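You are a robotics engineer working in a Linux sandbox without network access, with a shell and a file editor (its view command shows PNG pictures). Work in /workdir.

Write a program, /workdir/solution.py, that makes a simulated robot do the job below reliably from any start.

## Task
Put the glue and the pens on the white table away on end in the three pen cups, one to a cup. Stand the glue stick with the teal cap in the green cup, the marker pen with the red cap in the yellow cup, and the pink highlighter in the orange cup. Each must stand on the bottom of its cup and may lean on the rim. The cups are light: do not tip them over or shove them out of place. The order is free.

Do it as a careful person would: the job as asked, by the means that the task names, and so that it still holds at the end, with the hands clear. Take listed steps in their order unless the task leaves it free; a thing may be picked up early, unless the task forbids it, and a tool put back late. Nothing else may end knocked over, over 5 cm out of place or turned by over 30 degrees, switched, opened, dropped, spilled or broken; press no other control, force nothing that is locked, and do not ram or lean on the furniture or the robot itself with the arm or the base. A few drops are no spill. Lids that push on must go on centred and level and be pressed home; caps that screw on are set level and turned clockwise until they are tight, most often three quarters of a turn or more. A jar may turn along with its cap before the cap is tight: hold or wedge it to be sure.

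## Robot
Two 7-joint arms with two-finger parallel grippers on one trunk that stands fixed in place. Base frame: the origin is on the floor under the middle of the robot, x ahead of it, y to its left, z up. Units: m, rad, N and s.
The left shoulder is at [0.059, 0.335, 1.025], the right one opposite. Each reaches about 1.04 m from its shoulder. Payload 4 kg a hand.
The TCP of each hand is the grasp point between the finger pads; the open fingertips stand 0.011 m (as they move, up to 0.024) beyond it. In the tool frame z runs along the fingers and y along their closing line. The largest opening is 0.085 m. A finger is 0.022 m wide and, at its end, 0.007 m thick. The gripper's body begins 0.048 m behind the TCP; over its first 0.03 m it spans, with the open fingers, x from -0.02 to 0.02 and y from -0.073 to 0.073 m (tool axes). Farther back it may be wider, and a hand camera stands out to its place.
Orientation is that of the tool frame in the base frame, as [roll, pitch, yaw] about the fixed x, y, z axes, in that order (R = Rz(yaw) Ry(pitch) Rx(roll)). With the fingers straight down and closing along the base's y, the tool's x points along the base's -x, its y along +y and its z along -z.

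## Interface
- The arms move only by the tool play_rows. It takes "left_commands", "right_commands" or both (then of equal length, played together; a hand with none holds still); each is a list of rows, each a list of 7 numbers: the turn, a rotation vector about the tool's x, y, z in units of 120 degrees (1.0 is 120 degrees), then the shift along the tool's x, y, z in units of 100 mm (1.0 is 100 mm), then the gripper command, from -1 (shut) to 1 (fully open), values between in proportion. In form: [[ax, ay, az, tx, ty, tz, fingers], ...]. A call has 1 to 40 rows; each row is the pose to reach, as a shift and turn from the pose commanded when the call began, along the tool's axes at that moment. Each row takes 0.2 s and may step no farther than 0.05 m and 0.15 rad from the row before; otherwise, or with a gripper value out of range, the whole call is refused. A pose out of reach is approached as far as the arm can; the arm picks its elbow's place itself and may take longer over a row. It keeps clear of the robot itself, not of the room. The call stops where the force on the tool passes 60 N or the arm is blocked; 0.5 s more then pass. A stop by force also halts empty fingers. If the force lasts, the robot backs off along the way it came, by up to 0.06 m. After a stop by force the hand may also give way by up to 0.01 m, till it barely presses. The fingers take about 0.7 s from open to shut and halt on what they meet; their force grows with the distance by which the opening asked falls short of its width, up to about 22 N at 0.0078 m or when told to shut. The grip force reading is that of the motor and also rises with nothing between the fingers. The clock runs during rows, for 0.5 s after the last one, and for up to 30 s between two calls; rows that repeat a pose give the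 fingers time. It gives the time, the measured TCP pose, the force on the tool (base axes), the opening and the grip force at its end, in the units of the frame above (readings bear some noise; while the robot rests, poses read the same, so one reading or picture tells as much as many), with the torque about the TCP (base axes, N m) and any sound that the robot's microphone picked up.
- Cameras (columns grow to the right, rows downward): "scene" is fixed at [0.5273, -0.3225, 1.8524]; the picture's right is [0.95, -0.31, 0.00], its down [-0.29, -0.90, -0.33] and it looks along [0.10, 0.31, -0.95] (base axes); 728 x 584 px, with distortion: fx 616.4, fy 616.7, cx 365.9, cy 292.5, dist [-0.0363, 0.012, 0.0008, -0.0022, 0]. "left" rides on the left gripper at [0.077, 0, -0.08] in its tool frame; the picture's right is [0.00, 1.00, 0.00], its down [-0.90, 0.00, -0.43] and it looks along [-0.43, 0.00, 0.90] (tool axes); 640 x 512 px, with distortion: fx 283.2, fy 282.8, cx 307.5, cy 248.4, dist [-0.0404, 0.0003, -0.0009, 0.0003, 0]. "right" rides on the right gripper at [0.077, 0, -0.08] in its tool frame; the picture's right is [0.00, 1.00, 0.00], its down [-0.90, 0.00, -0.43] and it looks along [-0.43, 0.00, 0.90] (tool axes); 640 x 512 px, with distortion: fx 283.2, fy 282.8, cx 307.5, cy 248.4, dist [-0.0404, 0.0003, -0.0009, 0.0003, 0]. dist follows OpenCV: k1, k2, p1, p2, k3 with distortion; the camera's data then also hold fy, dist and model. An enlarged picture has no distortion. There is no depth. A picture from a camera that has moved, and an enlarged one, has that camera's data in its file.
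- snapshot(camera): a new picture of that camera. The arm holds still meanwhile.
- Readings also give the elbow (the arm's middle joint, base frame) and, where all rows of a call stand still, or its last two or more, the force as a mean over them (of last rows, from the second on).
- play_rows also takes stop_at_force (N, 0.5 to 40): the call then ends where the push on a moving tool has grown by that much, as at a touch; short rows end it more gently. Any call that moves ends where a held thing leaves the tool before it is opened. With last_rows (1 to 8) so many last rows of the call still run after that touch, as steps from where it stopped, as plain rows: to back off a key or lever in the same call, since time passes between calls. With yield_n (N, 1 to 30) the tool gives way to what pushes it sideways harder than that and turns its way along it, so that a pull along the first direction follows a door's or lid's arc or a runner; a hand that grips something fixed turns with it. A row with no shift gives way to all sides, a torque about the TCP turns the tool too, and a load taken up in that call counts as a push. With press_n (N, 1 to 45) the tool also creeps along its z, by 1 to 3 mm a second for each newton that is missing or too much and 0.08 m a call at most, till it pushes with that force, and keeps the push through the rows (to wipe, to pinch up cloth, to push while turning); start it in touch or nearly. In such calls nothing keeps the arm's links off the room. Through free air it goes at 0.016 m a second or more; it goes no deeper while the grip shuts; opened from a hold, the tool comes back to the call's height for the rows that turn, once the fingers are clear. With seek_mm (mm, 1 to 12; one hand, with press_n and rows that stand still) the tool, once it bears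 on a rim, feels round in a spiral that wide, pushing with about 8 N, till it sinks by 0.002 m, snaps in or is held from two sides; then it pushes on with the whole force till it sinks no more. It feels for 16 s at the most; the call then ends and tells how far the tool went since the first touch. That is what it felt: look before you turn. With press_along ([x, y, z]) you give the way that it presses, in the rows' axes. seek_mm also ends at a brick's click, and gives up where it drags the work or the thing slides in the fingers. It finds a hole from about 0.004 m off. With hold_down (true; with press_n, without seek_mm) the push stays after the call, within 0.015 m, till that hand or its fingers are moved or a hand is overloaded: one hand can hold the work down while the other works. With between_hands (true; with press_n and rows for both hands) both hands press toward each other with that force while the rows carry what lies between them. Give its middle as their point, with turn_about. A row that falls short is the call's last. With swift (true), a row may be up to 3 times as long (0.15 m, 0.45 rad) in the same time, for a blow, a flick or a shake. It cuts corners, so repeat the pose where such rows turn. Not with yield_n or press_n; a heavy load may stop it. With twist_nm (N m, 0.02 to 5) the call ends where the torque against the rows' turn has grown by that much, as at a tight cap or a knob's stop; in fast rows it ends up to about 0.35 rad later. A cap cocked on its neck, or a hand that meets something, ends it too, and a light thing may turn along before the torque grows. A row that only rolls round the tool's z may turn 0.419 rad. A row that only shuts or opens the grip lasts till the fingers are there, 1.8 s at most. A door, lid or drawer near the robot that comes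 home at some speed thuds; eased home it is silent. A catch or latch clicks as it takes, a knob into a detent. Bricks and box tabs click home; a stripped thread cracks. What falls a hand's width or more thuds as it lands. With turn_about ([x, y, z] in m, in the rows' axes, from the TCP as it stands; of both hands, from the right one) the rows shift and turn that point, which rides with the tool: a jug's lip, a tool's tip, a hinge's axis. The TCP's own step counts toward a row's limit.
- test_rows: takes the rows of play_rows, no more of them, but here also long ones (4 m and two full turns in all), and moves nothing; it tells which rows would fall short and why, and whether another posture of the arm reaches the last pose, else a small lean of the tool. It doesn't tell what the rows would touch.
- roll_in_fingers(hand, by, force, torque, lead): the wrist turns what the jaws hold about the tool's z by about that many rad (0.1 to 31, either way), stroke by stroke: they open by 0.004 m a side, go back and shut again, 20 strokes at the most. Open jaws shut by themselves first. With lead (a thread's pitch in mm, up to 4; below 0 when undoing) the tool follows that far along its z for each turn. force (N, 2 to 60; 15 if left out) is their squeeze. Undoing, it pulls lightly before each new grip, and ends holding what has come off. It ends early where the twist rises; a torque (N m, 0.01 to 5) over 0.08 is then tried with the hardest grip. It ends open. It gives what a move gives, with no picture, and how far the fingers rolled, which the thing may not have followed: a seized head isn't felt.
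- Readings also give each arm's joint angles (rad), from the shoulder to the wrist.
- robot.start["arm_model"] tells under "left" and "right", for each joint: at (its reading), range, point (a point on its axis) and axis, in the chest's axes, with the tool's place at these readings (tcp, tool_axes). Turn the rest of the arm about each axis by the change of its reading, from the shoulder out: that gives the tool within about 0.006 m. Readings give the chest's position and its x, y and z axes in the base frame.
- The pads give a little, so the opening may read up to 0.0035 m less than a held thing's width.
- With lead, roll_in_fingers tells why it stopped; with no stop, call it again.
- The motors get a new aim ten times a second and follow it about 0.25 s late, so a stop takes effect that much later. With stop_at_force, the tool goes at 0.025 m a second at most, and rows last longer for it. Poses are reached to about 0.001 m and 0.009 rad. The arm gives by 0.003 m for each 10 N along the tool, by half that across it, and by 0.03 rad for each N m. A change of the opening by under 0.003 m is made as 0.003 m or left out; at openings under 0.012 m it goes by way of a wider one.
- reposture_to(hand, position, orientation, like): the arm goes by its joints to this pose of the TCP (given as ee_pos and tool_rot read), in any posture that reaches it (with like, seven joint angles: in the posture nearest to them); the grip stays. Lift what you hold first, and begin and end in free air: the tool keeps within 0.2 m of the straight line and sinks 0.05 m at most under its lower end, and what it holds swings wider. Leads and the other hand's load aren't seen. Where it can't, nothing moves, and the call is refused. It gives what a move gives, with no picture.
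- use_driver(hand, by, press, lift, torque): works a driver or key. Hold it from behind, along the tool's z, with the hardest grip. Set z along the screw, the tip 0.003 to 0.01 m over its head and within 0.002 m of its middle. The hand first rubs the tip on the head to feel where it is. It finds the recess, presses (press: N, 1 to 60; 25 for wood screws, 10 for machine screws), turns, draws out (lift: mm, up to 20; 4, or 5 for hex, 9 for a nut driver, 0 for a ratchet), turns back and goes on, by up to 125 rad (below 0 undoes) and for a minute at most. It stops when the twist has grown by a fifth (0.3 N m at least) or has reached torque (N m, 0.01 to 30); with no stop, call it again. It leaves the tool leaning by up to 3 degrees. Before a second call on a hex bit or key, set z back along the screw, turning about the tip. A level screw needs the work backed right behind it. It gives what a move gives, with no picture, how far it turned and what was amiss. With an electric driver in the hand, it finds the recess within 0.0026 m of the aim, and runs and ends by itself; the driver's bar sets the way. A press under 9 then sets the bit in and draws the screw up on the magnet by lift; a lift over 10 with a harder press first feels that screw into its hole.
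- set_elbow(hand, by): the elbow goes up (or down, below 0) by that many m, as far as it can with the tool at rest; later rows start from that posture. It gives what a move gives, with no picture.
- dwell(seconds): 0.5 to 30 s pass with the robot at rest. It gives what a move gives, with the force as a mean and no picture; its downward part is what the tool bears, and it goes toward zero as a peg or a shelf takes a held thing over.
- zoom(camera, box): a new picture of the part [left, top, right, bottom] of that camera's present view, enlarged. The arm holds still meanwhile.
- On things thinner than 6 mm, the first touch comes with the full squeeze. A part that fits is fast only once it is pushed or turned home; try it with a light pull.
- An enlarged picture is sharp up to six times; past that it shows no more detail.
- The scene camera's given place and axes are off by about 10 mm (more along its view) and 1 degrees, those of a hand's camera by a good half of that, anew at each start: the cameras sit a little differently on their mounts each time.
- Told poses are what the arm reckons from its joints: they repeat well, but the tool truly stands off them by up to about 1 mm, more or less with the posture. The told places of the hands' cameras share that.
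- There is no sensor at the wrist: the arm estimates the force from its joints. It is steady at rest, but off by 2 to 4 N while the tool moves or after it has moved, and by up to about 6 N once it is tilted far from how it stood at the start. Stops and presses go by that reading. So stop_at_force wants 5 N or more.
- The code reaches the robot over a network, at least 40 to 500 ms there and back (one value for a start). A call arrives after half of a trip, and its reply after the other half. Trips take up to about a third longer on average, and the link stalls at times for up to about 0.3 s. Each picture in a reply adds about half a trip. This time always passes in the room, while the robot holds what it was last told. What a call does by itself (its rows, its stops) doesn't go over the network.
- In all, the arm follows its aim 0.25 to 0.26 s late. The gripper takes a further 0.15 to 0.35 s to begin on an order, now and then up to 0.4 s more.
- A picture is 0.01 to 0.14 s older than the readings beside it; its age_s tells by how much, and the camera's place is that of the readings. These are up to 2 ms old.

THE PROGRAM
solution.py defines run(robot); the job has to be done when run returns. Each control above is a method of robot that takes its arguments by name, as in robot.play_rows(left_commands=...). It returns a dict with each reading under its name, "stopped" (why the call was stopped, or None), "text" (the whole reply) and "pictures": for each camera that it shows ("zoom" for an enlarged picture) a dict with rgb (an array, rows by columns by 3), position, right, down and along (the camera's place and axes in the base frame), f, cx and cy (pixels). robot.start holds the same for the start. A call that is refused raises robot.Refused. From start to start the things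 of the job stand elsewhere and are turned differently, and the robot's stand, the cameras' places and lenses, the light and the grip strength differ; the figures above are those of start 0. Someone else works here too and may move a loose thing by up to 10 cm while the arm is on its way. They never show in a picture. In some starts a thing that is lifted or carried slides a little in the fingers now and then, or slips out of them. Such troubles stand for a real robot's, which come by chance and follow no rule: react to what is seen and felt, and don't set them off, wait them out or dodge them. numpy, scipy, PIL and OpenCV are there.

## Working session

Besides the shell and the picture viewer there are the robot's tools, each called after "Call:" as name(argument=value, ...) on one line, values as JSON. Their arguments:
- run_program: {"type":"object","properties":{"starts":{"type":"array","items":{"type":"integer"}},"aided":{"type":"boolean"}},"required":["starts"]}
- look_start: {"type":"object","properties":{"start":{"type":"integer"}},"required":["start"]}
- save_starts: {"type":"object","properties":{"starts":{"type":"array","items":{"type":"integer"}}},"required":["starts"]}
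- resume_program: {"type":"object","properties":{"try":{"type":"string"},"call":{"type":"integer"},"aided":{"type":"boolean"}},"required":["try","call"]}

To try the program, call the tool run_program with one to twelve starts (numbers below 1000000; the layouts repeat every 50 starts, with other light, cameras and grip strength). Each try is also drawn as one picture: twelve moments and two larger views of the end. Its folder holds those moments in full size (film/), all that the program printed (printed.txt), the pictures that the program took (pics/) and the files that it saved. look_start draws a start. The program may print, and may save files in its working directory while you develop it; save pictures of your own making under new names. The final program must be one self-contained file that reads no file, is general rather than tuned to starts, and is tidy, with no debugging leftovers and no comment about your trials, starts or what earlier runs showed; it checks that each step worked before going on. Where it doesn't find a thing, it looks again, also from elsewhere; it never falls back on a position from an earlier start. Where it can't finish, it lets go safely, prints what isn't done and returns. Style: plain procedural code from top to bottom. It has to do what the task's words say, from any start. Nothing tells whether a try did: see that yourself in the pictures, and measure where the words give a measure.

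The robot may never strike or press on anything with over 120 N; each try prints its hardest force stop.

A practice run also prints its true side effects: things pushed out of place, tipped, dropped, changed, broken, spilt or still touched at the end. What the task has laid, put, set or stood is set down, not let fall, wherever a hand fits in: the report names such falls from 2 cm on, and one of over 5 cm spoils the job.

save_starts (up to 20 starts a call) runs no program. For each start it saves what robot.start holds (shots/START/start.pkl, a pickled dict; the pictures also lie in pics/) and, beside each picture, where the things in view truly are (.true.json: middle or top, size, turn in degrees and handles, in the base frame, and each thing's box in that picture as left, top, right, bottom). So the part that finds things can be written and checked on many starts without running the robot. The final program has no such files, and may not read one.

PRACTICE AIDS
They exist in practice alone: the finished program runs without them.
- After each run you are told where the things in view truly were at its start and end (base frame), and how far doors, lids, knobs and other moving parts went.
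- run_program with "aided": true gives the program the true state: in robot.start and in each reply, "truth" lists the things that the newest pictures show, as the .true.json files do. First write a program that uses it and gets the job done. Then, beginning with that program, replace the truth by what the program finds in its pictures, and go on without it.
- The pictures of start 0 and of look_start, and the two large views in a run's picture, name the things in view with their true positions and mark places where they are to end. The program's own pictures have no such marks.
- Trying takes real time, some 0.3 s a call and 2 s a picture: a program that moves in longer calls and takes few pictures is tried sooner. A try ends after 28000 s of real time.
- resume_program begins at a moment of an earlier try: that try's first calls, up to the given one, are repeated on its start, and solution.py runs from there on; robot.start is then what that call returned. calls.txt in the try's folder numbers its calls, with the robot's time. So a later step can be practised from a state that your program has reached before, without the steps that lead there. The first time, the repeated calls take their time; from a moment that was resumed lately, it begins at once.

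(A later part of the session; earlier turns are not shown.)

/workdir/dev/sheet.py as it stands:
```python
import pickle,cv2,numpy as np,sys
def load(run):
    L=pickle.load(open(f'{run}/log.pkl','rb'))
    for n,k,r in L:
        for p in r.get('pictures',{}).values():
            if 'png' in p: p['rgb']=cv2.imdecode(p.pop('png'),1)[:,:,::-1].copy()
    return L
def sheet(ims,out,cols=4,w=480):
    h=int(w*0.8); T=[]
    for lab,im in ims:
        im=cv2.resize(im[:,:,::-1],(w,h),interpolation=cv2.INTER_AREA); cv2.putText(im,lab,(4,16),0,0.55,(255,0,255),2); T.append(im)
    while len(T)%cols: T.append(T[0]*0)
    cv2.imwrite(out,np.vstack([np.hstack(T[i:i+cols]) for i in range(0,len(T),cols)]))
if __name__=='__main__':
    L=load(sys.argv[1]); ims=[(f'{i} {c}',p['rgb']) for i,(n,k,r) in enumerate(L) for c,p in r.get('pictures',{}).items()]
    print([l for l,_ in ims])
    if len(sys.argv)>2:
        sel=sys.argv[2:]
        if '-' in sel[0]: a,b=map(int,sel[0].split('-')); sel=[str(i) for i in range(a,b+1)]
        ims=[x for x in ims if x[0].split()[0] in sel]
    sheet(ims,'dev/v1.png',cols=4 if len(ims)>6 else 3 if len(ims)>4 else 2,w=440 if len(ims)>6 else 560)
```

```bash
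cd /workdir; for s in 3 4 7 8 16; do echo "=== $s"; grep -E "^(glue|marker|highl|MOVED|CUP|NO |no way|the )|shut|lifted|over|left the tool|  in " runs/005_start$s/printed.txt | sed -E 's/np.float64//g; s/array//g; s/q \[[^]]*\]//; s/the commanded.*//; s/(\.[0-9]{4})[0-9]+/\1/g; s/ +/ /g' | cut -c1-150 | head -26; done
```

```text
=== 3
glue stick left 0.4591 (1, (1.2217), -1, (0.3490)) [ 0.0607 0.9529 -0.027 0.9502 0.2037 0.9274 -0.5187]
 hover 69.9 w 0.0604 [([0.803, 0.321, 0.818], -71.0, 0, ([-0.0441, 0.0002, 0.1346]))]
 shut 76.2 w 0.0248 [([0.803, 0.321, 0.819], -71.0, 1, ([-0.0137, -0.0005, 0.0548]))]
 lifted 79.1 w 0.0248 [([0.803, 0.321, 0.939], -71.0, 1, ([-0.0135, -0.0002, 0.0552]))]
 over 83.4 w 0.0248 [([0.714, 0.241, 0.94], -73.0, 1, ([-0.0132, -0. , 0.0547]))]
 in 87.4 w 0.0248 [([0.713, 0.241, 0.836], -73.0, 1, ([-0.0141, -0.0003, 0.0544]))]
marker pen right 1.1311 (1, (0.7853), 1, (0.0)) [ 0.0363 0.9371 0.0454 1.5958 -1.3275 0.7742 2.2589]
 hover 110.8 w 0.0416 [([0.681, -0.073, 0.779], 68.0, 0, ([-0.0908, -0.0001, 0.1648]))]
 shut 117.0 w 0.0168 [([0.682, -0.073, 0.779], 69.0, 0, ([0.0246, 0.0011, 0.05 ]))]
 lifted 119.6 w 0.0168 [([0.682, -0.073, 0.9], 69.0, 0, ([0.0249, 0.0016, 0.0496]))]
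 over 126.9 w 0.0168 [([0.832, -0.018, 0.956], -10.0, 94, ([0.0251, 0.0002, 0.0524]))]
 in 130.9 w 0.0168 [([0.831, -0.018, 0.851], -9.0, 94, ([ 0.0235, -0.0003, 0.0518]))]
highlighter right 2.1124 (-1, (0.6108), 1, (0.0)) [ 0.0688 0.8401 0.5414 1.8417 -1.8814 0.3771 1.7224]
 hover 152.9 w 0.0404 [([0.718, -0.512, 0.778], 166.0, 0, ([-0.0656, 0.0016, 0.1761]))]
MOVED (([ 0.718, -0.512, 0.778]), ([-0.9703, 0.2419, 0. ])) (([ 0.739, -0.589, 0.778]), ([-0.9877, 0.1564, 0. ]))
highlighter right 1.6651 (-1, (0.6108), 1, (0.0)) [-0.1111 0.9157 0.5759 1.6546 -1.6219 0.5496 1.6216]
 hover 169.6 w 0.04 [([0.739, -0.589, 0.778], 171.0, 126, ([-0.0638, -0.0002, 0.1773]))]
 shut 176.1 w 0.0168 [([0.739, -0.589, 0.778], 171.0, 126, ([0.0284, 0.001 , 0.0444]))]
 lifted 178.5 w 0.0168 [([0.74, -0.59, 0.898], 171.0, 126, ([0.0289, 0.0009, 0.0444]))]
 [call 85 play_rows stopped: stopped in row 24 (right hand): the held thing left the tool; 
 over 184.3 w 0.0 [([0.75, -0.361, 0.778], 167.0, 108, ([0.0933, 0.0999, 0.1666]))]
highlighter right 3.0082 (-1, (0.6108), 1, (0.0)) [-0.2892 0.8838 -0.5215 1.7632 1.7684 0.4946 -1.7867]
the right arm found no way: it found no way there; nothing moved
highlighter right 3.0795 (-1, (0.9599), 1, (0.0)) [-0.346 1.0618 -0.6436 2.0152 2.5742 1.0292 -2.4588]
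 hover 206.4 w 0.04 [([0.75, -0.361, 0.778], 167.0, 108, ([-0.1206, 0.0015, 0.1462]))]
 shut 213.2 w 0.0168 [([0.75, -0.362, 0.778], 168.0, 107, ([ 0.0163, -0. , 0.0522]))]
=== 4
the left arm found no way: it found no way there; nothing moved
glue stick left 0.4207 (1, (1.3962), -1, (0.3490)) [ 0.2508 0.9093 -0.0474 1.0007 0.1569 1.095 -0.689 ]
 hover 45.3 w 0.0605 [([0.718, 0.18, 0.818], 90.0, 0, ([-0.0242, -0.0002, 0.141 ]))]
 shut 50.9 w 0.0248 [([0.718, 0.18, 0.819], 90.0, 0, ([-0.0061, -0.0002, 0.0551]))]
 lifted 53.4 w 0.0248 [([0.719, 0.18, 0.939], 91.0, 0, ([-0.0056, -0.0001, 0.0563]))]
 over 57.5 w 0.0248 [([0.746, 0.451, 0.939], 89.0, 1, ([-0.006 , 0.0003, 0.0556]))]
 in 61.2 w 0.0248 [([0.746, 0.45, 0.836], 88.0, 0, ([-0.0062, 0.0008, 0.0551]))]
marker pen right 12.9213 (-1, (0.4363), 1, (-0.3490)) [ 0.0712 1.0542 -0.0328 1.0281 -0.463 0.9147 1.3789]
 hover 83.5 w 0.0512 [([0.745, -0.105, 0.779], -91.0, 0, ([-0.0358, -0.0156, 0.184 ]))]
 shut 89.5 w 0.02 [([0.761, -0.107, 0.779], -111.0, 1, ([ 0.0354, -0.0006, 0.0377]))]
 lifted 92.0 w 0.02 [([0.761, -0.108, 0.9], -111.0, 1, ([ 0.036 , -0.0003, 0.0376]))]
 over 99.2 w 0.02 [([0.814, -0.024, 0.957], -47.0, 89, ([ 0.0359, -0. , 0.0381]))]
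 in 102.8 w 0.02 [([0.814, -0.026, 0.853], 4.0, 90, ([ 0.0352, -0.0008, 0.0377]))]
highlighter right 1.1131 (-1, (0.7853), 1, (0.0)) [-0.413 1.1127 0.1758 1.1373 -1.0314 1.2285 2.1746]
 hover 124.5 w 0.0403 [([0.723, -0.38, 0.778], -115.0, 0, ([-0.0934, 0.0009, 0.1645]))]
 shut 130.7 w 0.0168 [([0.723, -0.38, 0.779], -115.0, 0, ([ 0.0236, -0.0001, 0.0481]))]
 [call 73 play_rows stopped: stopped in row 5 (right hand): the held thing left the tool; 
 lifted 133.1 w 0.0 [([0.71, -0.386, 0.778], -117.0, 54, ([-0.0675, -0.0082, 0.1254]))]
highlighter right 1.2006 (-1, (0.7853), 1, (0.0)) [-0.4302 1.0774 0.1693 1.2273 -1.0485 1.1872 2.2138]
 hover 146.4 w 0.0403 [([0.71, -0.386, 0.778], -117.0, 54, ([-0.0939, -0.0008, 0.1644]))]
 shut 152.5 w 0.0168 [([0.71, -0.386, 0.778], -118.0, 54, ([0.0225, 0.001 , 0.0492]))]
 lifted 154.7 w 0.0168 [([0.711, -0.386, 0.898], -118.0, 54, ([0.0236, 0.0014, 0.0483]))]
 over 161.9 w 0.0168 [([0.761, -0.262, 0.953], -42.0, 91, ([0.0226, 0.0006, 0.0488]))]
 in 165.6 w 0.0168 [([0.761, -0.262, 0.846], -16.0, 91, ([0.0232, 0.0011, 0.0487]))]
=== 7
the left arm found no way: it found no way there; nothing moved
glue stick left 0.1245 (1, (1.3962), -1, (0.6981)) [ 0.0909 0.854 0.0361 1.1136 0.108 1.0508 -0.8148]
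 hover 43.1 w 0.0604 [([0.709, 0.32, 0.818], 52.0, 0, ([-0.0218, 0.0003, 0.1393]))]
 shut 48.0 w 0.0247 [([0.71, 0.32, 0.819], 52.0, 0, ([-0.006 , -0.0001, 0.0553]))]
 lifted 50.0 w 0.0247 [([0.709, 0.321, 0.94], 52.0, 1, ([-0.006 , -0.0007, 0.0552]))]
 over 53.7 w 0.0247 [([0.723, 0.411, 0.939], 48.0, 1, ([-0.0064, 0. , 0.0552]))]
 in 56.7 w 0.0247 [([0.723, 0.411, 0.836], 49.0, 0, ([-0.0064, 0.0006, 0.055 ]))]
marker pen left 1.1427 (-1, (0.7853), 1, (0.0)) [ 0.1982 0.9331 0.0077 1.6078 -1.4139 0.6655 2.2336]
 hover 78.2 w 0.0414 [([0.659, -0.025, 0.779], 110.0, 0, ([-0.0902, 0.0001, 0.1656]))]
MOVED (([ 0.659, -0.025, 0.779]), ([-0.342 , 0.9397, 0. ])) (([ 0.735, -0.023, 0.78 ]), ([-0.0349, 0.9994, 0. ]))
marker pen right 1.2498 (1, (0.7853), 1, (0.0)) [ 0.0068 1.272 -0.1433 0.7445 -0.7007 1.2126 1.8405]
 hover 93.0 w 0.0414 [([0.735, -0.023, 0.78], 92.0, 72, ([-0.0897, -0.0003, 0.164 ]))]
 shut 98.2 w 0.0167 [([0.735, -0.023, 0.78], 91.0, 72, ([0.0242, 0.0008, 0.0494]))]
 lifted 99.8 w 0.0167 [([0.736, -0.023, 0.899], 91.0, 72, ([0.024 , 0.0013, 0.0485]))]
 over 106.5 w 0.0167 [([0.794, -0.008, 0.958], 76.0, 91, ([0.0249, 0.0003, 0.049 ]))]
 in 109.7 w 0.0167 [([0.793, -0.007, 0.854], 84.0, 91, ([ 0.0242, -0.0003, 0.0488]))]
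highlighter right 6.1176 (-1, (0.7853), 1, (-0.3490)) [-0.5654 1.3361 -0.1915 0.6014 -0.6284 1.2835 1.7908]
 hover 129.8 w 0.0505 [([0.788, -0.436, 0.778], -99.0, 0, ([-0.0955, -0.0136, 0.1638]))]
 shut 135.6 w 0.0167 [([0.804, -0.44, 0.779], -121.0, 4, ([0.0235, 0.0012, 0.0498]))]
 [call 83 play_rows stopped: stopped in row 4 (right hand): the held thing left the tool; 
 lifted 137.3 w 0.0 [([0.795, -0.455, 0.779], -118.0, 0, ([-0.0711, 0.0022, 0.121 ]))]
highlighter right 1.5828 (-1, (0.7853), 1, (0.0)) [-0.5823 1.3593 -0.1891 0.5414 -0.6179 1.3403 1.7954]
 hover 149.8 w 0.0399 [([0.795, -0.455, 0.779], -118.0, 0, ([-0.0922, 0.0018, 0.162 ]))]
 shut 155.3 w 0.0167 [([0.795, -0.455, 0.779], -118.0, 0, ([0.0226, 0.0006, 0.0488]))]
 [call 98 play_rows stopped: stopped in row 4 (right hand): the held thing left the tool; 
 lifted 157.1 w 0.0 [([0.791, -0.456, 0.779], -117.0, 0, ([-0.0594, -0.0035, 0.1265]))]
=== 8
the left arm found no way: it found no way there; nothing moved
glue stick left 1.0682 (1, (1.2217), -1, (0.0)) [ 0.0692 0.9884 0.0198 0.872 0.0057 0.9329 -0.0639]
 hover 47.5 w 0.0605 [([0.823, 0.288, 0.818], -133.0, 0, ([-0.0435, 0.0002, 0.1351]))]
 shut 52.4 w 0.0248 [([0.823, 0.288, 0.819], -133.0, 0, ([-0.0146, -0.0002, 0.0547]))]
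 [call 23 play_rows stopped: stopped in row 5 (left hand): the held thing left the tool; 
 lifted 54.1 w 0.0 [([0.745, 0.295, 0.783], -94.0, 90, ([-0.1293, -0.0076, 0.1435]))]
glue stick left 4.2641 (-1, (0.7853), 1, (-0.1745)) [ 0.3995 1.3116 -0.1787 0.6567 0.9397 1.4802 -2.0322]
 hover 73.1 w 0.054 [([0.745, 0.295, 0.783], -94.0, 90, ([-0.0872, -0.0089, 0.1651]))]
 shut 78.3 w 0.0 [([0.745, 0.295, 0.783], -94.0, 90, ([ 0.0289, -0.0083, 0.0494]))]
 lifted 80.0 w 0.0 [([0.745, 0.295, 0.783], -94.0, 90, ([-0.0553, -0.0077, 0.1339]))]
glue stick left 4.2641 (-1, (0.7853), 1, (-0.1745)) [ 0.3995 1.3116 -0.1787 0.6567 0.9397 1.4802 -2.0322]
 hover 104.5 w 0.054 [([0.745, 0.295, 0.783], -94.0, 90, ([-0.0876, -0.0093, 0.1633]))]
 shut 109.9 w 0.0 [([0.745, 0.295, 0.783], -94.0, 90, ([ 0.0297, -0.0089, 0.0483]))]
 lifted 111.7 w 0.0 [([0.745, 0.295, 0.783], -94.0, 90, ([-0.0536, -0.0076, 0.1339]))]
glue stick left 4.2641 (-1, (0.7853), 1, (-0.1745)) [ 0.3995 1.3116 -0.1787 0.6567 0.9397 1.4802 -2.0322]
 hover 135.9 w 0.0545 [([0.745, 0.295, 0.783], -94.0, 90, ([-0.0865, -0.0087, 0.1659]))]
 shut 141.0 w 0.0 [([0.745, 0.295, 0.783], -94.0, 90, ([ 0.0297, -0.0082, 0.0492]))]
 lifted 142.6 w 0.0 [([0.745, 0.295, 0.783], -94.0, 90, ([-0.0549, -0.0085, 0.1332]))]
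glue stick left 4.2641 (-1, (0.7853), 1, (-0.1745)) [ 0.3995 1.3116 -0.1787 0.6567 0.9397 1.4802 -2.0322]
 hover 166.8 w 0.0545 [([0.745, 0.295, 0.783], -94.0, 90, ([-0.0893, -0.0091, 0.1648]))]
 shut 171.7 w 0.0 [([0.745, 0.295, 0.783], -94.0, 90, ([ 0.0299, -0.0077, 0.0486]))]
 lifted 173.4 w 0.0 [([0.745, 0.295, 0.783], -94.0, 90, ([-0.0552, -0.0078, 0.134 ]))]
glue stick left 4.2641 (-1, (0.7853), 1, (-0.1745)) [ 0.3995 1.3116 -0.1787 0.6567 0.9397 1.4802 -2.0322]
 hover 197.7 w 0.0545 [([0.745, 0.295, 0.783], -94.0, 90, ([-0.0865, -0.0077, 0.1652]))]
 shut 202.8 w 0.0 [([0.745, 0.295, 0.783], -94.0, 90, ([ 0.0295, -0.0076, 0.0489]))]
 lifted 204.4 w 0.0 [([0.745, 0.295, 0.783], -94.0, 90, ([-0.0545, -0.0081, 0.1334]))]
=== 16
the left arm found no way: it found no way there; nothing moved
glue stick left 0.8742 (1, (1.2217), -1, (0.0)) [-0.0871 0.8007 0.0079 1.2731 -0.0557 0.721 0.1268]
 hover 53.1 w 0.0603 [([0.747, 0.381, 0.818], 100.0, 0, ([-0.0431, 0.0012, 0.1356]))]
 shut 60.2 w 0.0244 [([0.747, 0.381, 0.819], 100.0, 0, ([-0.0133, 0.0006, 0.0546]))]
 lifted 63.4 w 0.0244 [([0.748, 0.38, 0.94], 100.0, 1, ([-0.0131, 0.0008, 0.0553]))]
 over 67.9 w 0.0244 [([0.827, 0.332, 0.939], 94.0, 1, ([-0.0126, -0.0002, 0.0545]))]
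 in 72.3 w 0.0244 [([0.827, 0.331, 0.836], 94.0, 1, ([-0.0135, 0.0007, 0.0554]))]
marker pen right 1.1717 (1, (0.7853), 1, (0.0)) [ 0.279 1.0084 0.028 1.3979 -1.4156 0.5174 1.9416]
 hover 96.5 w 0.0416 [([0.755, 0.046, 0.779], 57.0, 0, ([-0.0913, 0. , 0.1646]))]
 shut 103.7 w 0.0169 [([0.756, 0.046, 0.779], 58.0, 0, ([0.0242, 0.0006, 0.0504]))]
 lifted 106.7 w 0.0169 [([0.755, 0.046, 0.898], 58.0, 0, ([0.0245, 0.0005, 0.0497]))]
 over 114.2 w 0.0169 [([0.844, -0.082, 0.958], -89.0, 90, ([0.0245, 0.0004, 0.0498]))]
 in 118.6 w 0.0169 [([0.843, -0.082, 0.853], -129.0, 90, ([0.0248, 0.0004, 0.0496]))]
highlighter right 11.2558 (-1, (0.7853), 1, (-0.6981)) [-0.361 1.3379 -0.1515 0.592 -0.6958 1.0378 1.5475]
 hover 142.3 w 0.0611 [([0.87, -0.334, 0.778], -89.0, 0, ([-0.1001, -0.0272, 0.1568]))]
 shut 149.7 w 0.0169 [([0.9, -0.339, 0.779], -130.0, 11, ([0.0287, 0.0002, 0.0517]))]
 lifted 152.7 w 0.0169 [([0.898, -0.341, 0.883], -128.0, 26, ([0.0144, 0.0002, 0.0609]))]
 over 160.3 w 0.0169 [([0.796, -0.179, 0.949], -117.0, 113, ([ 0.0145, -0.0008, 0.061 ]))]
 in 164.8 w 0.0169 [([0.795, -0.179, 0.844], -115.0, 112, ([ 0.0138, -0.0006, 0.0614]))]
```

```bash
cd /workdir; python3 - <<'E'
import sys; sys.path.insert(0,'dev')
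from sheet import *
L=load('runs/005_start16'); A=[(f'16:{i} {c}',p['rgb']) for i,(n,k,r) in enumerate(L) for c,p in r.get('pictures',{}).items() if 66<=i<=76]
L=load('runs/005_start8'); B=[(f'8:{i} {c}',p['rgb']) for i,(n,k,r) in enumerate(L) for c,p in r.get('pictures',{}).items() if 24<=i<=38]
sheet(A[:4]+B[:2]+B[-3:-1],'dev/v1.png',4,440)
E
```

```text
(no output)
```

View /workdir/dev/v1.png

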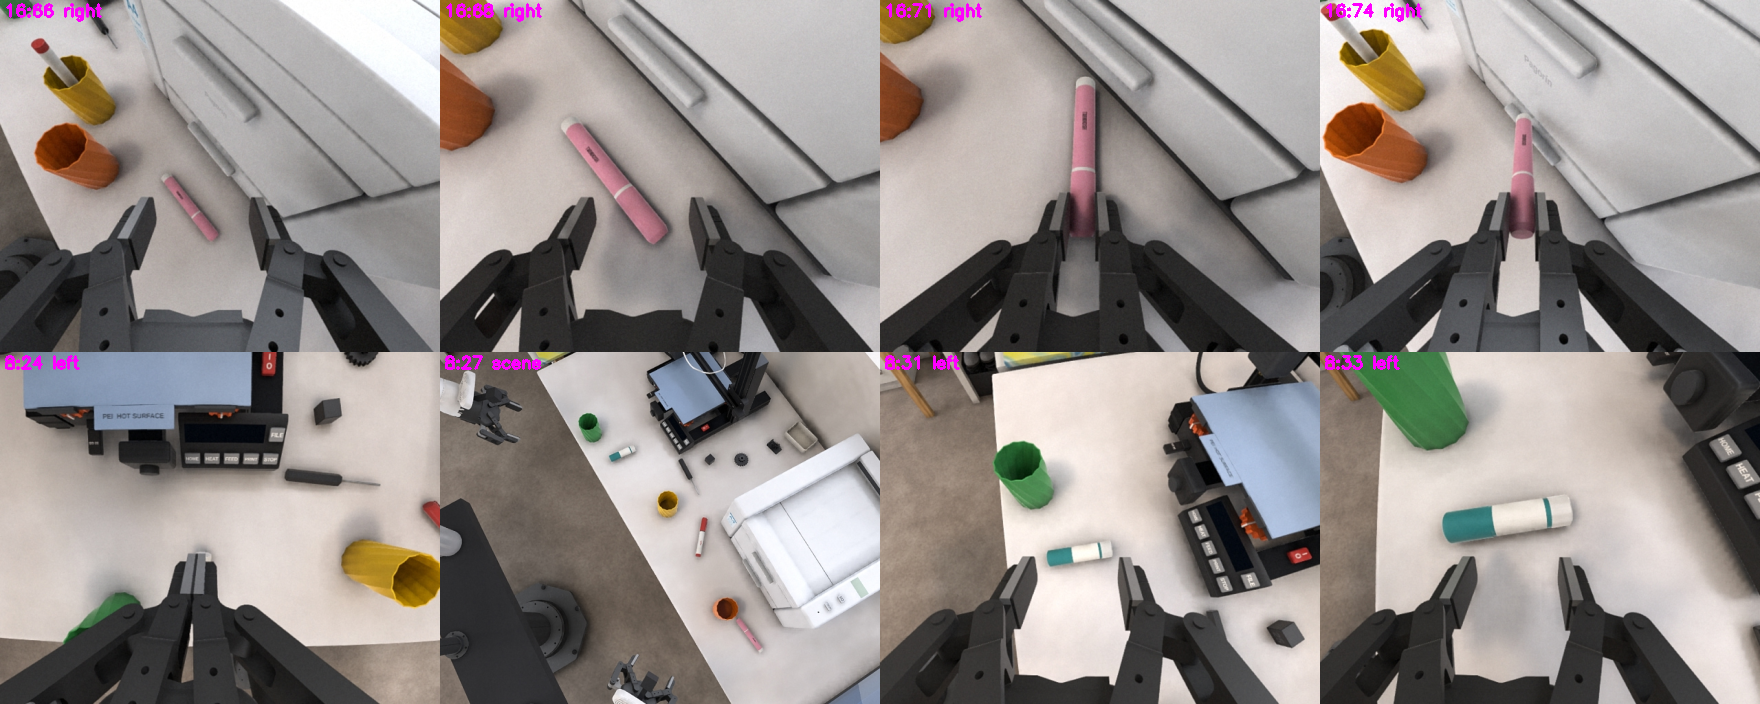

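```bash
cd /workdir && ls -la . dev runs shots | head -100 && cat dev/p_head.py dev/p_plan.py
```

```text
.:
total 52
drwxr-xr-x  7 agent agent  4096 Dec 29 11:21 .
drwxr-xr-x 22 root  root   4096 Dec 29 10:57 ..
drwxr-xr-x  2 agent agent  4096 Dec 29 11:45 dev
drwxr-xr-x  2 agent agent  4096 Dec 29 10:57 pics
drwxr-xr-x 13 agent agent  4096 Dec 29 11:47 runs
drwxr-xr-x 22 agent agent  4096 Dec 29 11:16 shots
-rw-r--r--  1 agent agent 23841 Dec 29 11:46 solution.py
drwxr-xr-x  3 agent agent  4096 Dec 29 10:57 start0

dev:
total 15776
drwxr-xr-x 2 agent agent    4096 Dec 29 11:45 .
drwxr-xr-x 7 agent agent    4096 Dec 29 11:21 ..
-rw-r--r-- 1 agent agent    3212 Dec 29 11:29 base.py
-rw-r--r-- 1 agent agent 2472094 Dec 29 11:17 m0.png
-rw-r--r-- 1 agent agent 2496944 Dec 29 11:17 m1.png
-rw-r--r-- 1 agent agent 2446449 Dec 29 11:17 m2.png
-rw-r--r-- 1 agent agent 2477462 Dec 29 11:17 m3.png
-rw-r--r-- 1 agent agent 2348632 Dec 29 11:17 m4.png
-rw-r--r-- 1 agent agent     813 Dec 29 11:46 p_head.py
-rw-r--r-- 1 agent agent    2955 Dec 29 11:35 p_move.py
-rw-r--r-- 1 agent agent   13243 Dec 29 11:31 p_plan.py
-rw-r--r-- 1 agent agent    1080 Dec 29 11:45 sheet.py
-rw-r--r-- 1 agent agent     699 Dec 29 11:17 summ.py
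-rw-r--r-- 1 agent agent     638 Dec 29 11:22 t1.py
-rw-r--r-- 1 agent agent     964 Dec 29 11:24 t2.py
-rw-r--r-- 1 agent agent     825 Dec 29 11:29 t3.py
-rw-r--r-- 1 agent agent    1221 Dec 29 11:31 tplan.py
-rw-r--r-- 1 agent agent 1804455 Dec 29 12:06 v1.png
-rw-r--r-- 1 agent agent 2019886 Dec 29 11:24 v2.png
-rw-r--r-- 1 agent agent    5858 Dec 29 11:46 x_aided.py
-rw-r--r-- 1 agent agent     972 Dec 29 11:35 x_log.py

runs:
total 52
drwxr-xr-x 13 agent agent 4096 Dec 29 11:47 .
drwxr-xr-x  7 agent agent 4096 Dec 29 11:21 ..
drwxr-xr-x  4 agent agent 4096 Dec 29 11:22 002_start0
drwxr-xr-x  4 agent agent 4096 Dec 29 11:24 003_start0
drwxr-xr-x  4 agent agent 4096 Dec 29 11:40 004_start0
drwxr-xr-x  4 agent agent 4096 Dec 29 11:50 005_start1
drwxr-xr-x  4 agent agent 4096 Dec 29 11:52 005_start11
drwxr-xr-x  4 agent agent 4096 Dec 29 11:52 005_start16
drwxr-xr-x  4 agent agent 4096 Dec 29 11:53 005_start3
drwxr-xr-x  4 agent agent 4096 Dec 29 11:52 005_start4
drwxr-xr-x  4 agent agent 4096 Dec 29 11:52 005_start5
drwxr-xr-x  4 agent agent 4096 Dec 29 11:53 005_start7
drwxr-xr-x  4 agent agent 4096 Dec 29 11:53 005_start8

shots:
total 88
drwxr-xr-x 22 agent agent 4096 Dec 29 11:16 .
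drwxr-xr-x  7 agent agent 4096 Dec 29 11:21 ..
drwxr-xr-x  3 agent agent 4096 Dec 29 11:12 0
drwxr-xr-x  3 agent agent 4096 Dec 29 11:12 1
drwxr-xr-x  3 agent agent 4096 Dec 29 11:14 10
drwxr-xr-x  3 agent agent 4096 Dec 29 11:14 11
drwxr-xr-x  3 agent agent 4096 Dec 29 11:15 12
drwxr-xr-x  3 agent agent 4096 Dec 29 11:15 13
drwxr-xr-x  3 agent agent 4096 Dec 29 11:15 14
drwxr-xr-x  3 agent agent 4096 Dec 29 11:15 15
drwxr-xr-x  3 agent agent 4096 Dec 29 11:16 16
drwxr-xr-x  3 agent agent 4096 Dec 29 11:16 17
drwxr-xr-x  3 agent agent 4096 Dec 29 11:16 18
drwxr-xr-x  3 agent agent 4096 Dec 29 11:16 19
drwxr-xr-x  3 agent agent 4096 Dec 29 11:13 2
drwxr-xr-x  3 agent agent 4096 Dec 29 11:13 3
drwxr-xr-x  3 agent agent 4096 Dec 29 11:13 4
drwxr-xr-x  3 agent agent 4096 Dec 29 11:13 5
drwxr-xr-x  3 agent agent 4096 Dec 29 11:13 6
drwxr-xr-x  3 agent agent 4096 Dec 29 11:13 7
drwxr-xr-x  3 agent agent 4096 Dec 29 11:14 8
drwxr-xr-x  3 agent agent 4096 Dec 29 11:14 9
"""Stands the glue stick, the marker pen and the highlighter in their pen cups."""
import cv2
import numpy as np
from scipy.optimize import least_squares
from scipy.spatial.transform import Rotation

HANDS = ("left", "right")
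UP = np.array([0.0, 0.0, 1.0])
TABLE = 0.77
FREE_DEPTH = 0.262
CUP_HEIGHT, CUP_RADIUS, CUP_WALL, CUP_FLOOR = 0.09, 0.033, 0.0035, 0.004
RIM = TABLE + CUP_HEIGHT
JOBS = {"glue stick": "green cup", "marker pen": "yellow cup", "highlighter": "orange cup"}
CUPS = tuple(JOBS.values())
LENGTH = {"glue stick": 0.097, "marker pen": 0.135, "highlighter": 0.122}
RADIUS = {"glue stick": 0.0124, "marker pen": 0.0085, "highlighter": 0.008}
GRIP_DEPTH = {"glue stick": 0.017, "marker pen": 0.040, "highlighter": 0.035}
FULL_OPENING = 0.085
FREE_HEIGHT = 1.12
WRIST_BACK, WRIST_REACH = 0.31, 0.728


# ---------------------------------------------------------------- geometry and kinematics

def unit(v):
    return v / np.maximum(np.linalg.norm(v, axis=-1, keepdims=True), 1e-9)


def turn(rotvec):
    return Rotation.from_rotvec(rotvec).as_matrix()


def turn_vector(matrix):
    return Rotation.from_matrix(matrix).as_rotvec()


def heading(angle):
    return np.stack([np.cos(angle), np.sin(angle), 0 * angle], -1)


def arm_chain(start, hand):
    model = start["arm_model"][hand]
    axes, origin = np.array(start["chest axes"]).T, np.array(start["chest position"])
    return {"at": np.array(model["at"]), "limit": np.array(model["range"]).T,
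            "point": np.array(model["point"]) @ axes.T + origin, "axis": unit(np.array(model["axis"]) @ axes.T),
            "tcp": axes @ model["tcp"] + origin, "tool": axes @ np.array(model["tool_axes"]).T}


def forward(arm, joints):
    """Tool positions, tool axes and Jacobians for a batch of postures."""
    rot, shift, points, axes = np.tile(np.eye(3), (len(joints), 1, 1)), 0.0, [], []
    for j in range(7):
        points.append(rot @ arm["point"][j] + shift)
        axes.append(rot @ arm["axis"][j])
        rot = rot @ turn(np.outer(joints[:, j] - arm["at"][j], arm["axis"][j]))
        shift = points[-1] - rot @ arm["point"][j]
    pos, points, axes = rot @ arm["tcp"] + shift, np.stack(points, 1), np.stack(axes, 1)
    return pos, rot @ arm["tool"], np.concatenate([np.cross(axes, pos[:, None] - points), 0.3 * axes], 2)


def inverse(arm, joints, pos, rot, steps):
    """Damped least squares from the given postures; also gives what is left of the error."""
    for _ in range(steps):
        p, r, jac = forward(arm, joints)
        error = np.hstack([pos - p, 0.3 * turn_vector(rot @ r.transpose(0, 2, 1))])
        step = (jac @ np.linalg.solve(jac.transpose(0, 2, 1) @ jac + 1e-4 * np.eye(6), error[..., None]))[..., 0]
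        joints = joints + step * np.minimum(1, 0.5 / np.abs(step).max(1, keepdims=True).clip(1e-9))
    return joints, np.linalg.norm(error, axis=1)


def posture_cost(arm, joints, error):
    """Low for an elbow-up posture that is clear of the joint limits and of the straight wrist."""
    room = np.minimum(joints - arm["limit"][0], arm["limit"][1] - joints)
    cost = 4 * (np.maximum(0, 1 - room / 0.45) ** 2).sum(1) + 3 * np.maximum(0, 1 - np.abs(joints[:, 5]) / 0.5) ** 2
    cost += 0.5 * joints[:, 2] ** 2 + 0.5 * (joints[:, 5] < 0)
    return np.where((room.min(1) < 0.04) | (error > 0.004) | (joints[:, 1] < -0.3), np.inf, cost)


def postures(arm, pos, rot):
    """Several postures for each pose: the pose's index, the joints and their cost."""
    seeds = np.array([[0, 0.9, j3, 1.1, j5, j6, 0] for j3 in (-0.5, 0, 0.5) for j5, j6 in ((0, 1), (-1.6, 1), (1.6, 1), (0, -1))])
    index = np.repeat(np.arange(len(pos)), len(seeds))
    joints, error = inverse(arm, np.tile(seeds, (len(pos), 1)), pos[index], rot[index], 25)
    joints = (joints + np.pi) % (2 * np.pi) - np.pi
    return index, joints, posture_cost(arm, joints, error)


def follow(arm, joints, pos, rot):
    """Follows a batch of paths; gives the last postures and the worst cost on the way."""
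    worst = np.zeros(len(joints))
    for k in range(pos.shape[1]):
        joints, error = inverse(arm, joints, pos[:, k], rot[:, k], 3)
        worst = np.maximum(worst, posture_cost(arm, joints, error))
    return joints, worst


def blend(rot0, rot1, long_way, count):
    """Orientations between two batches: the tool's z swings straight over while the tool rolls about it."""
    normal = np.cross(rot0[:, :, 2], rot1[:, :, 2])
    angle = np.arctan2(np.linalg.norm(normal, axis=1), (rot0[:, :, 2] * rot1[:, :, 2]).sum(1))
    swing = unit(normal) * angle[:, None]
    rest = (turn(swing) @ rot0).transpose(0, 2, 1) @ rot1
    roll = np.arctan2(rest[:, 1, 0], rest[:, 0, 0])
    roll = roll - long_way * 2 * np.pi * np.sign(roll)
    rots = [turn(t * swing) @ rot0 @ turn(np.outer(t * roll, UP)) for t in np.linspace(0, 1, count)]
    return np.stack(rots, 1), angle + np.abs(roll)


# ---------------------------------------------------------------- room around the hand

def fingertip(opening):
    """How far the fingertips stand beyond the TCP."""
    return np.sqrt(0.057 ** 2 - (opening / 2 - 0.0055) ** 2) - 0.033


def hand_balls(opening):
    """The hand as balls (x, y, z, radius) in the tool frame."""
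    y, z = 500 * opening, 1000 * fingertip(opening)
    side = [(x, y + t, z - back, 0) for x in (-11, 0, 11) for t in (0, 7) for back in (0, 9, 18, 36)]
    side += [(0, y + 7, z - 13, 7), (0, y + 7, z - 26, 7), (-7, y + 7, z - 42, 8), (7, y + 7, z - 42, 8)]
    side += [(0, y + 24 + t * (38 - y), z - 45 - t * (z + 27), 11) for t in np.linspace(0, 1, 5)]
    side += [(-11, y / 2 + 10, -45, 10), (11, y / 2 + 10, -45, 10), (0, 20, -72, 25), (60, 26, -155, 25)]
    body = [(0, 0, -back, 41) for back in range(115, 300, 30)] + [(0, 0, -310, 52)]
    body += [(-44, 0, -90, 22), (-44, 0, -112, 22), (82, 0, -100, 25), (52, 0, -118, 14), (60, 0, -155, 25)]
    return np.array(side + [(x, -y, z, r) for x, y, z, r in side] + body) / 1000


def item_balls(name, hold):
    """The held thing as balls in the tool frame; hold is its lower end and the way to that end."""
    foot, down = hold
    back = np.linspace(RADIUS[name], LENGTH[name] - RADIUS[name], 8)
    return np.column_stack([foot - np.outer(back, down), np.full(8, RADIUS[name])])


def carried(balls, pos, rot):
    return balls[:, :3] @ np.swapaxes(rot, -1, -2) + pos[..., None, :]


def clearance(world, balls, pos, rot, skip):
    """Least gap between the balls and the loose things or the machines at the back of the table."""
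    points = carried(balls, pos, rot)
    gap = np.maximum(FREE_DEPTH - table_depth(world, points), points[..., 2] - TABLE - 0.32)
    for name, (centre, axis) in world["pose"].items():
        if name in skip:
            continue
        if name in CUPS:
            out = np.linalg.norm(points[..., :2] - centre[:2], axis=-1) - CUP_RADIUS
            over = points[..., 2] - RIM
            near = np.hypot(np.maximum(out, 0), np.maximum(over, 0)) + np.minimum(np.maximum(out, over), 0)
        else:
            half = LENGTH[name] / 2 - RADIUS[name] / 2
            along = np.clip((points - centre) @ axis, -half, half)
            near = np.linalg.norm(points - centre - along[..., None] * axis, axis=-1) - RADIUS[name]
        gap = np.minimum(gap, near)
    return (gap - balls[:, 3]).min(-1)


def table_depth(world, points):
    """How far behind the table's front edge the points lie."""
    return points[..., 0] - world["edge"][0] - world["edge"][1] * points[..., 1]


def gap_cost(gap):
    return np.where(gap < 0.003, np.inf, 6 * np.maximum(0, 1 - gap / 0.025) ** 2)


def reach_cost(arm, pos, rot):
    spare = WRIST_REACH - np.linalg.norm(pos - WRIST_BACK * rot[..., 2] - arm["point"][1], axis=-1)
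    return np.where(spare < 0, np.inf, 2 * np.maximum(0, 1 - spare / 0.03) ** 2)


# ---------------------------------------------------------------- choosing how to take and set a thing

def grasp(name, pose, style):
    """Tool pose, hold and opening for a grip near the end that will be uppermost.

    style is (end, pitch, side, angle). The pitch is the angle from square across the thing to along it, and
    side tells whether the camera is on the side of its free end. For an upright thing the angle is the heading
    of the hand; for a lying one it is the skew that the closing fingers take out by turning the thing.
    """
    centre, axis = pose
    end, pitch, side, angle = style
    tip, sin, cos = fingertip(2 * RADIUS[name]), np.sin(pitch), np.cos(pitch)
    to_pad = GRIP_DEPTH[name] - 0.022 * cos
    if abs(axis[2]) > 0.7:
        down, across, deep = -UP, heading(angle), (tip - 0.007) * cos
        pivot = centre + UP * (LENGTH[name] / 2 - to_pad)
        opening = 0.06
    else:
        down, across = turn(angle * UP) @ (end * axis), -UP
        deep = tip * cos + 0.011 * sin - RADIUS[name] + 0.002
        pivot = centre - end * axis * (LENGTH[name] / 2 - to_pad)
        opening = 2 * RADIUS[name] + 0.024 + 0.03 * abs(angle)
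    z, x = sin * down + cos * across, side * (cos * down - sin * across)
    rot = np.column_stack([x, np.cross(z, x), z])
    pos = pivot - (tip * sin - 0.011 * cos) * down - deep * across
    foot = pivot + (LENGTH[name] - to_pad) * down
    return pos, rot, (rot.T @ (foot - pos), rot.T @ down), opening


def grasp_styles(name, pose):
    """All styles of grip for a thing, each with a cost for being awkward."""
    rad = np.radians
    if abs(pose[1][2]) > 0.7:
        return [((1, rad(pitch), side, rad(angle)), ((90 - pitch) / 30) ** 2)
                for pitch in (90, 80, 70, 60, 50) for side in (1, -1) for angle in range(0, 360, 20)]
    return [((end, rad(pitch), 1, rad(skew)), ((pitch - 45) / 18) ** 2 + abs(skew) / 4 + 2 * (name == "glue stick" and end > 0))
            for end in (1, -1) for pitch in (25, 35, 45, 55) for skew in (0, -10, 10, -20, 20, -30, 30, -40, 40)]


def standing(world, name, hold, angles):
    """Tool poses, one for each heading, at which the held thing stands on the bottom of its cup."""
    foot, down = hold
    own = np.column_stack([np.cross([0, 1, 0], down), [0, 1, 0], down])
    side = heading(angles)
    rot = np.stack([np.cross(side, -UP), side, -UP + 0 * side], -1) @ own.T
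    return np.append(world["pose"][JOBS[name]][0][:2], TABLE + CUP_FLOOR) - rot @ foot, rot


def set_downs(world, hand, name, hold):
    """The usable poses for standing the held thing in its cup, with their costs."""
    pos, rot = standing(world, name, hold, np.radians(np.arange(0, 360, 12)))
    gap = clearance(world, hand_balls(2 * RADIUS[name] + 0.012), pos, rot, (name, JOBS[name]))
    arm = world["arm"][hand]
    cost = gap_cost(gap) + reach_cost(arm, pos, rot) + reach_cost(arm, pos + 0.12 * UP, rot)
    keep = np.isfinite(cost)
    return pos[keep], rot[keep], cost[keep]


def carries(world, hand, name, hold, pos, rot, joints):
    """Paths from a pose with the thing in hand down into its cup, as (cost, positions, orientations)."""
    end_pos, end_rot, cost = set_downs(world, hand, name, hold)
    if not len(cost):
        return []
    end_pos, end_rot, cost = (np.concatenate([a, a]) for a in (end_pos, end_rot, cost))
    rots, turned = blend(np.tile(rot, (len(cost), 1, 1)), end_rot, np.arange(len(cost)) >= len(cost) / 2, 16)
    path = pos + np.linspace(0, 1, 16)[:, None] * (end_pos - pos)[:, None]
    item = item_balls(name, hold)
    balls = np.vstack([hand_balls(2 * RADIUS[name]), item])
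    path[..., 2] += RIM + 0.03 - (carried(balls, path, rots)[..., 2] - balls[:, 3]).min(-1)
    path[..., 2] += 0.05 * (clearance(world, balls, path, rots, (name,)).min(1) < 0.02)[:, None]
    cost = cost + gap_cost(clearance(world, balls, path, rots, (name,)).min(1)) + 0.3 * turned
    cost += 20 * np.maximum(0, 0.04 - table_depth(world, carried(item, path, rots).mean(-2)))[:, 3:].max(1)
    path = np.concatenate([(pos + path[:, :1]) / 2, path, (path[:, -1:] + end_pos[:, None]) / 2, end_pos[:, None]], 1)
    rots = np.concatenate([rots[:, :1], rots, rots[:, -1:], rots[:, -1:]], 1)
    cost += follow(world["arm"][hand], np.tile(joints, (len(cost), 1)), path, rots)[1]
    return [(cost[i], path[i], rots[i]) for i in np.argsort(cost) if np.isfinite(cost[i])]


def grasp_cost(world, hand, name, style):
    pos, rot, hold, opening = grasp(name, world["pose"][name], style)
    arm = world["arm"][hand]
    cost = reach_cost(arm, pos, rot) + reach_cost(arm, pos + 0.12 * UP, rot)
    if np.isfinite(cost):
        cost = cost + gap_cost(clearance(world, hand_balls(opening), pos, rot, (name,)))
        cost = cost + gap_cost(clearance(world, item_balls(name, hold), pos, rot, (name,)) + 0.012)
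    return cost


def plan(world, name):
    """Ways to take the thing and stand it in its cup, the best first."""
    plans = []
    for hand in HANDS:
        picks = []
        for style, cost in grasp_styles(name, world["pose"][name]):
            cost += grasp_cost(world, hand, name, style)
            if np.isfinite(cost):
                pos, rot, hold, _ = grasp(name, world["pose"][name], style)
                ends = set_downs(world, hand, name, hold)[2]
                if len(ends):
                    picks.append((cost, ends.min(), style, pos, rot, hold))
        if not picks:
            continue
        index, joints, posture = postures(world["arm"][hand], np.array([p[3] for p in picks]), np.array([p[4] for p in picks]))
        rank = posture + np.array([p[0] + p[1] for p in picks])[index]
        tried = set()
        for k in np.argsort(rank):
            kind = (index[k], joints[k, 5] > 0)
            if not np.isfinite(rank[k]) or len(tried) >= 14:
                break
            if kind in tried:
                continue
            tried.add(kind)
            cost, _, style, pos, rot, hold = picks[index[k]]
            ways = carries(world, hand, name, hold, pos, rot, joints[k])
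            if ways:
                plans.append({"cost": cost + posture[k] + ways[0][0], "hand": hand, "style": style, "joints": joints[k], "ways": ways})
    return sorted(plans, key=lambda p: p["cost"])
```

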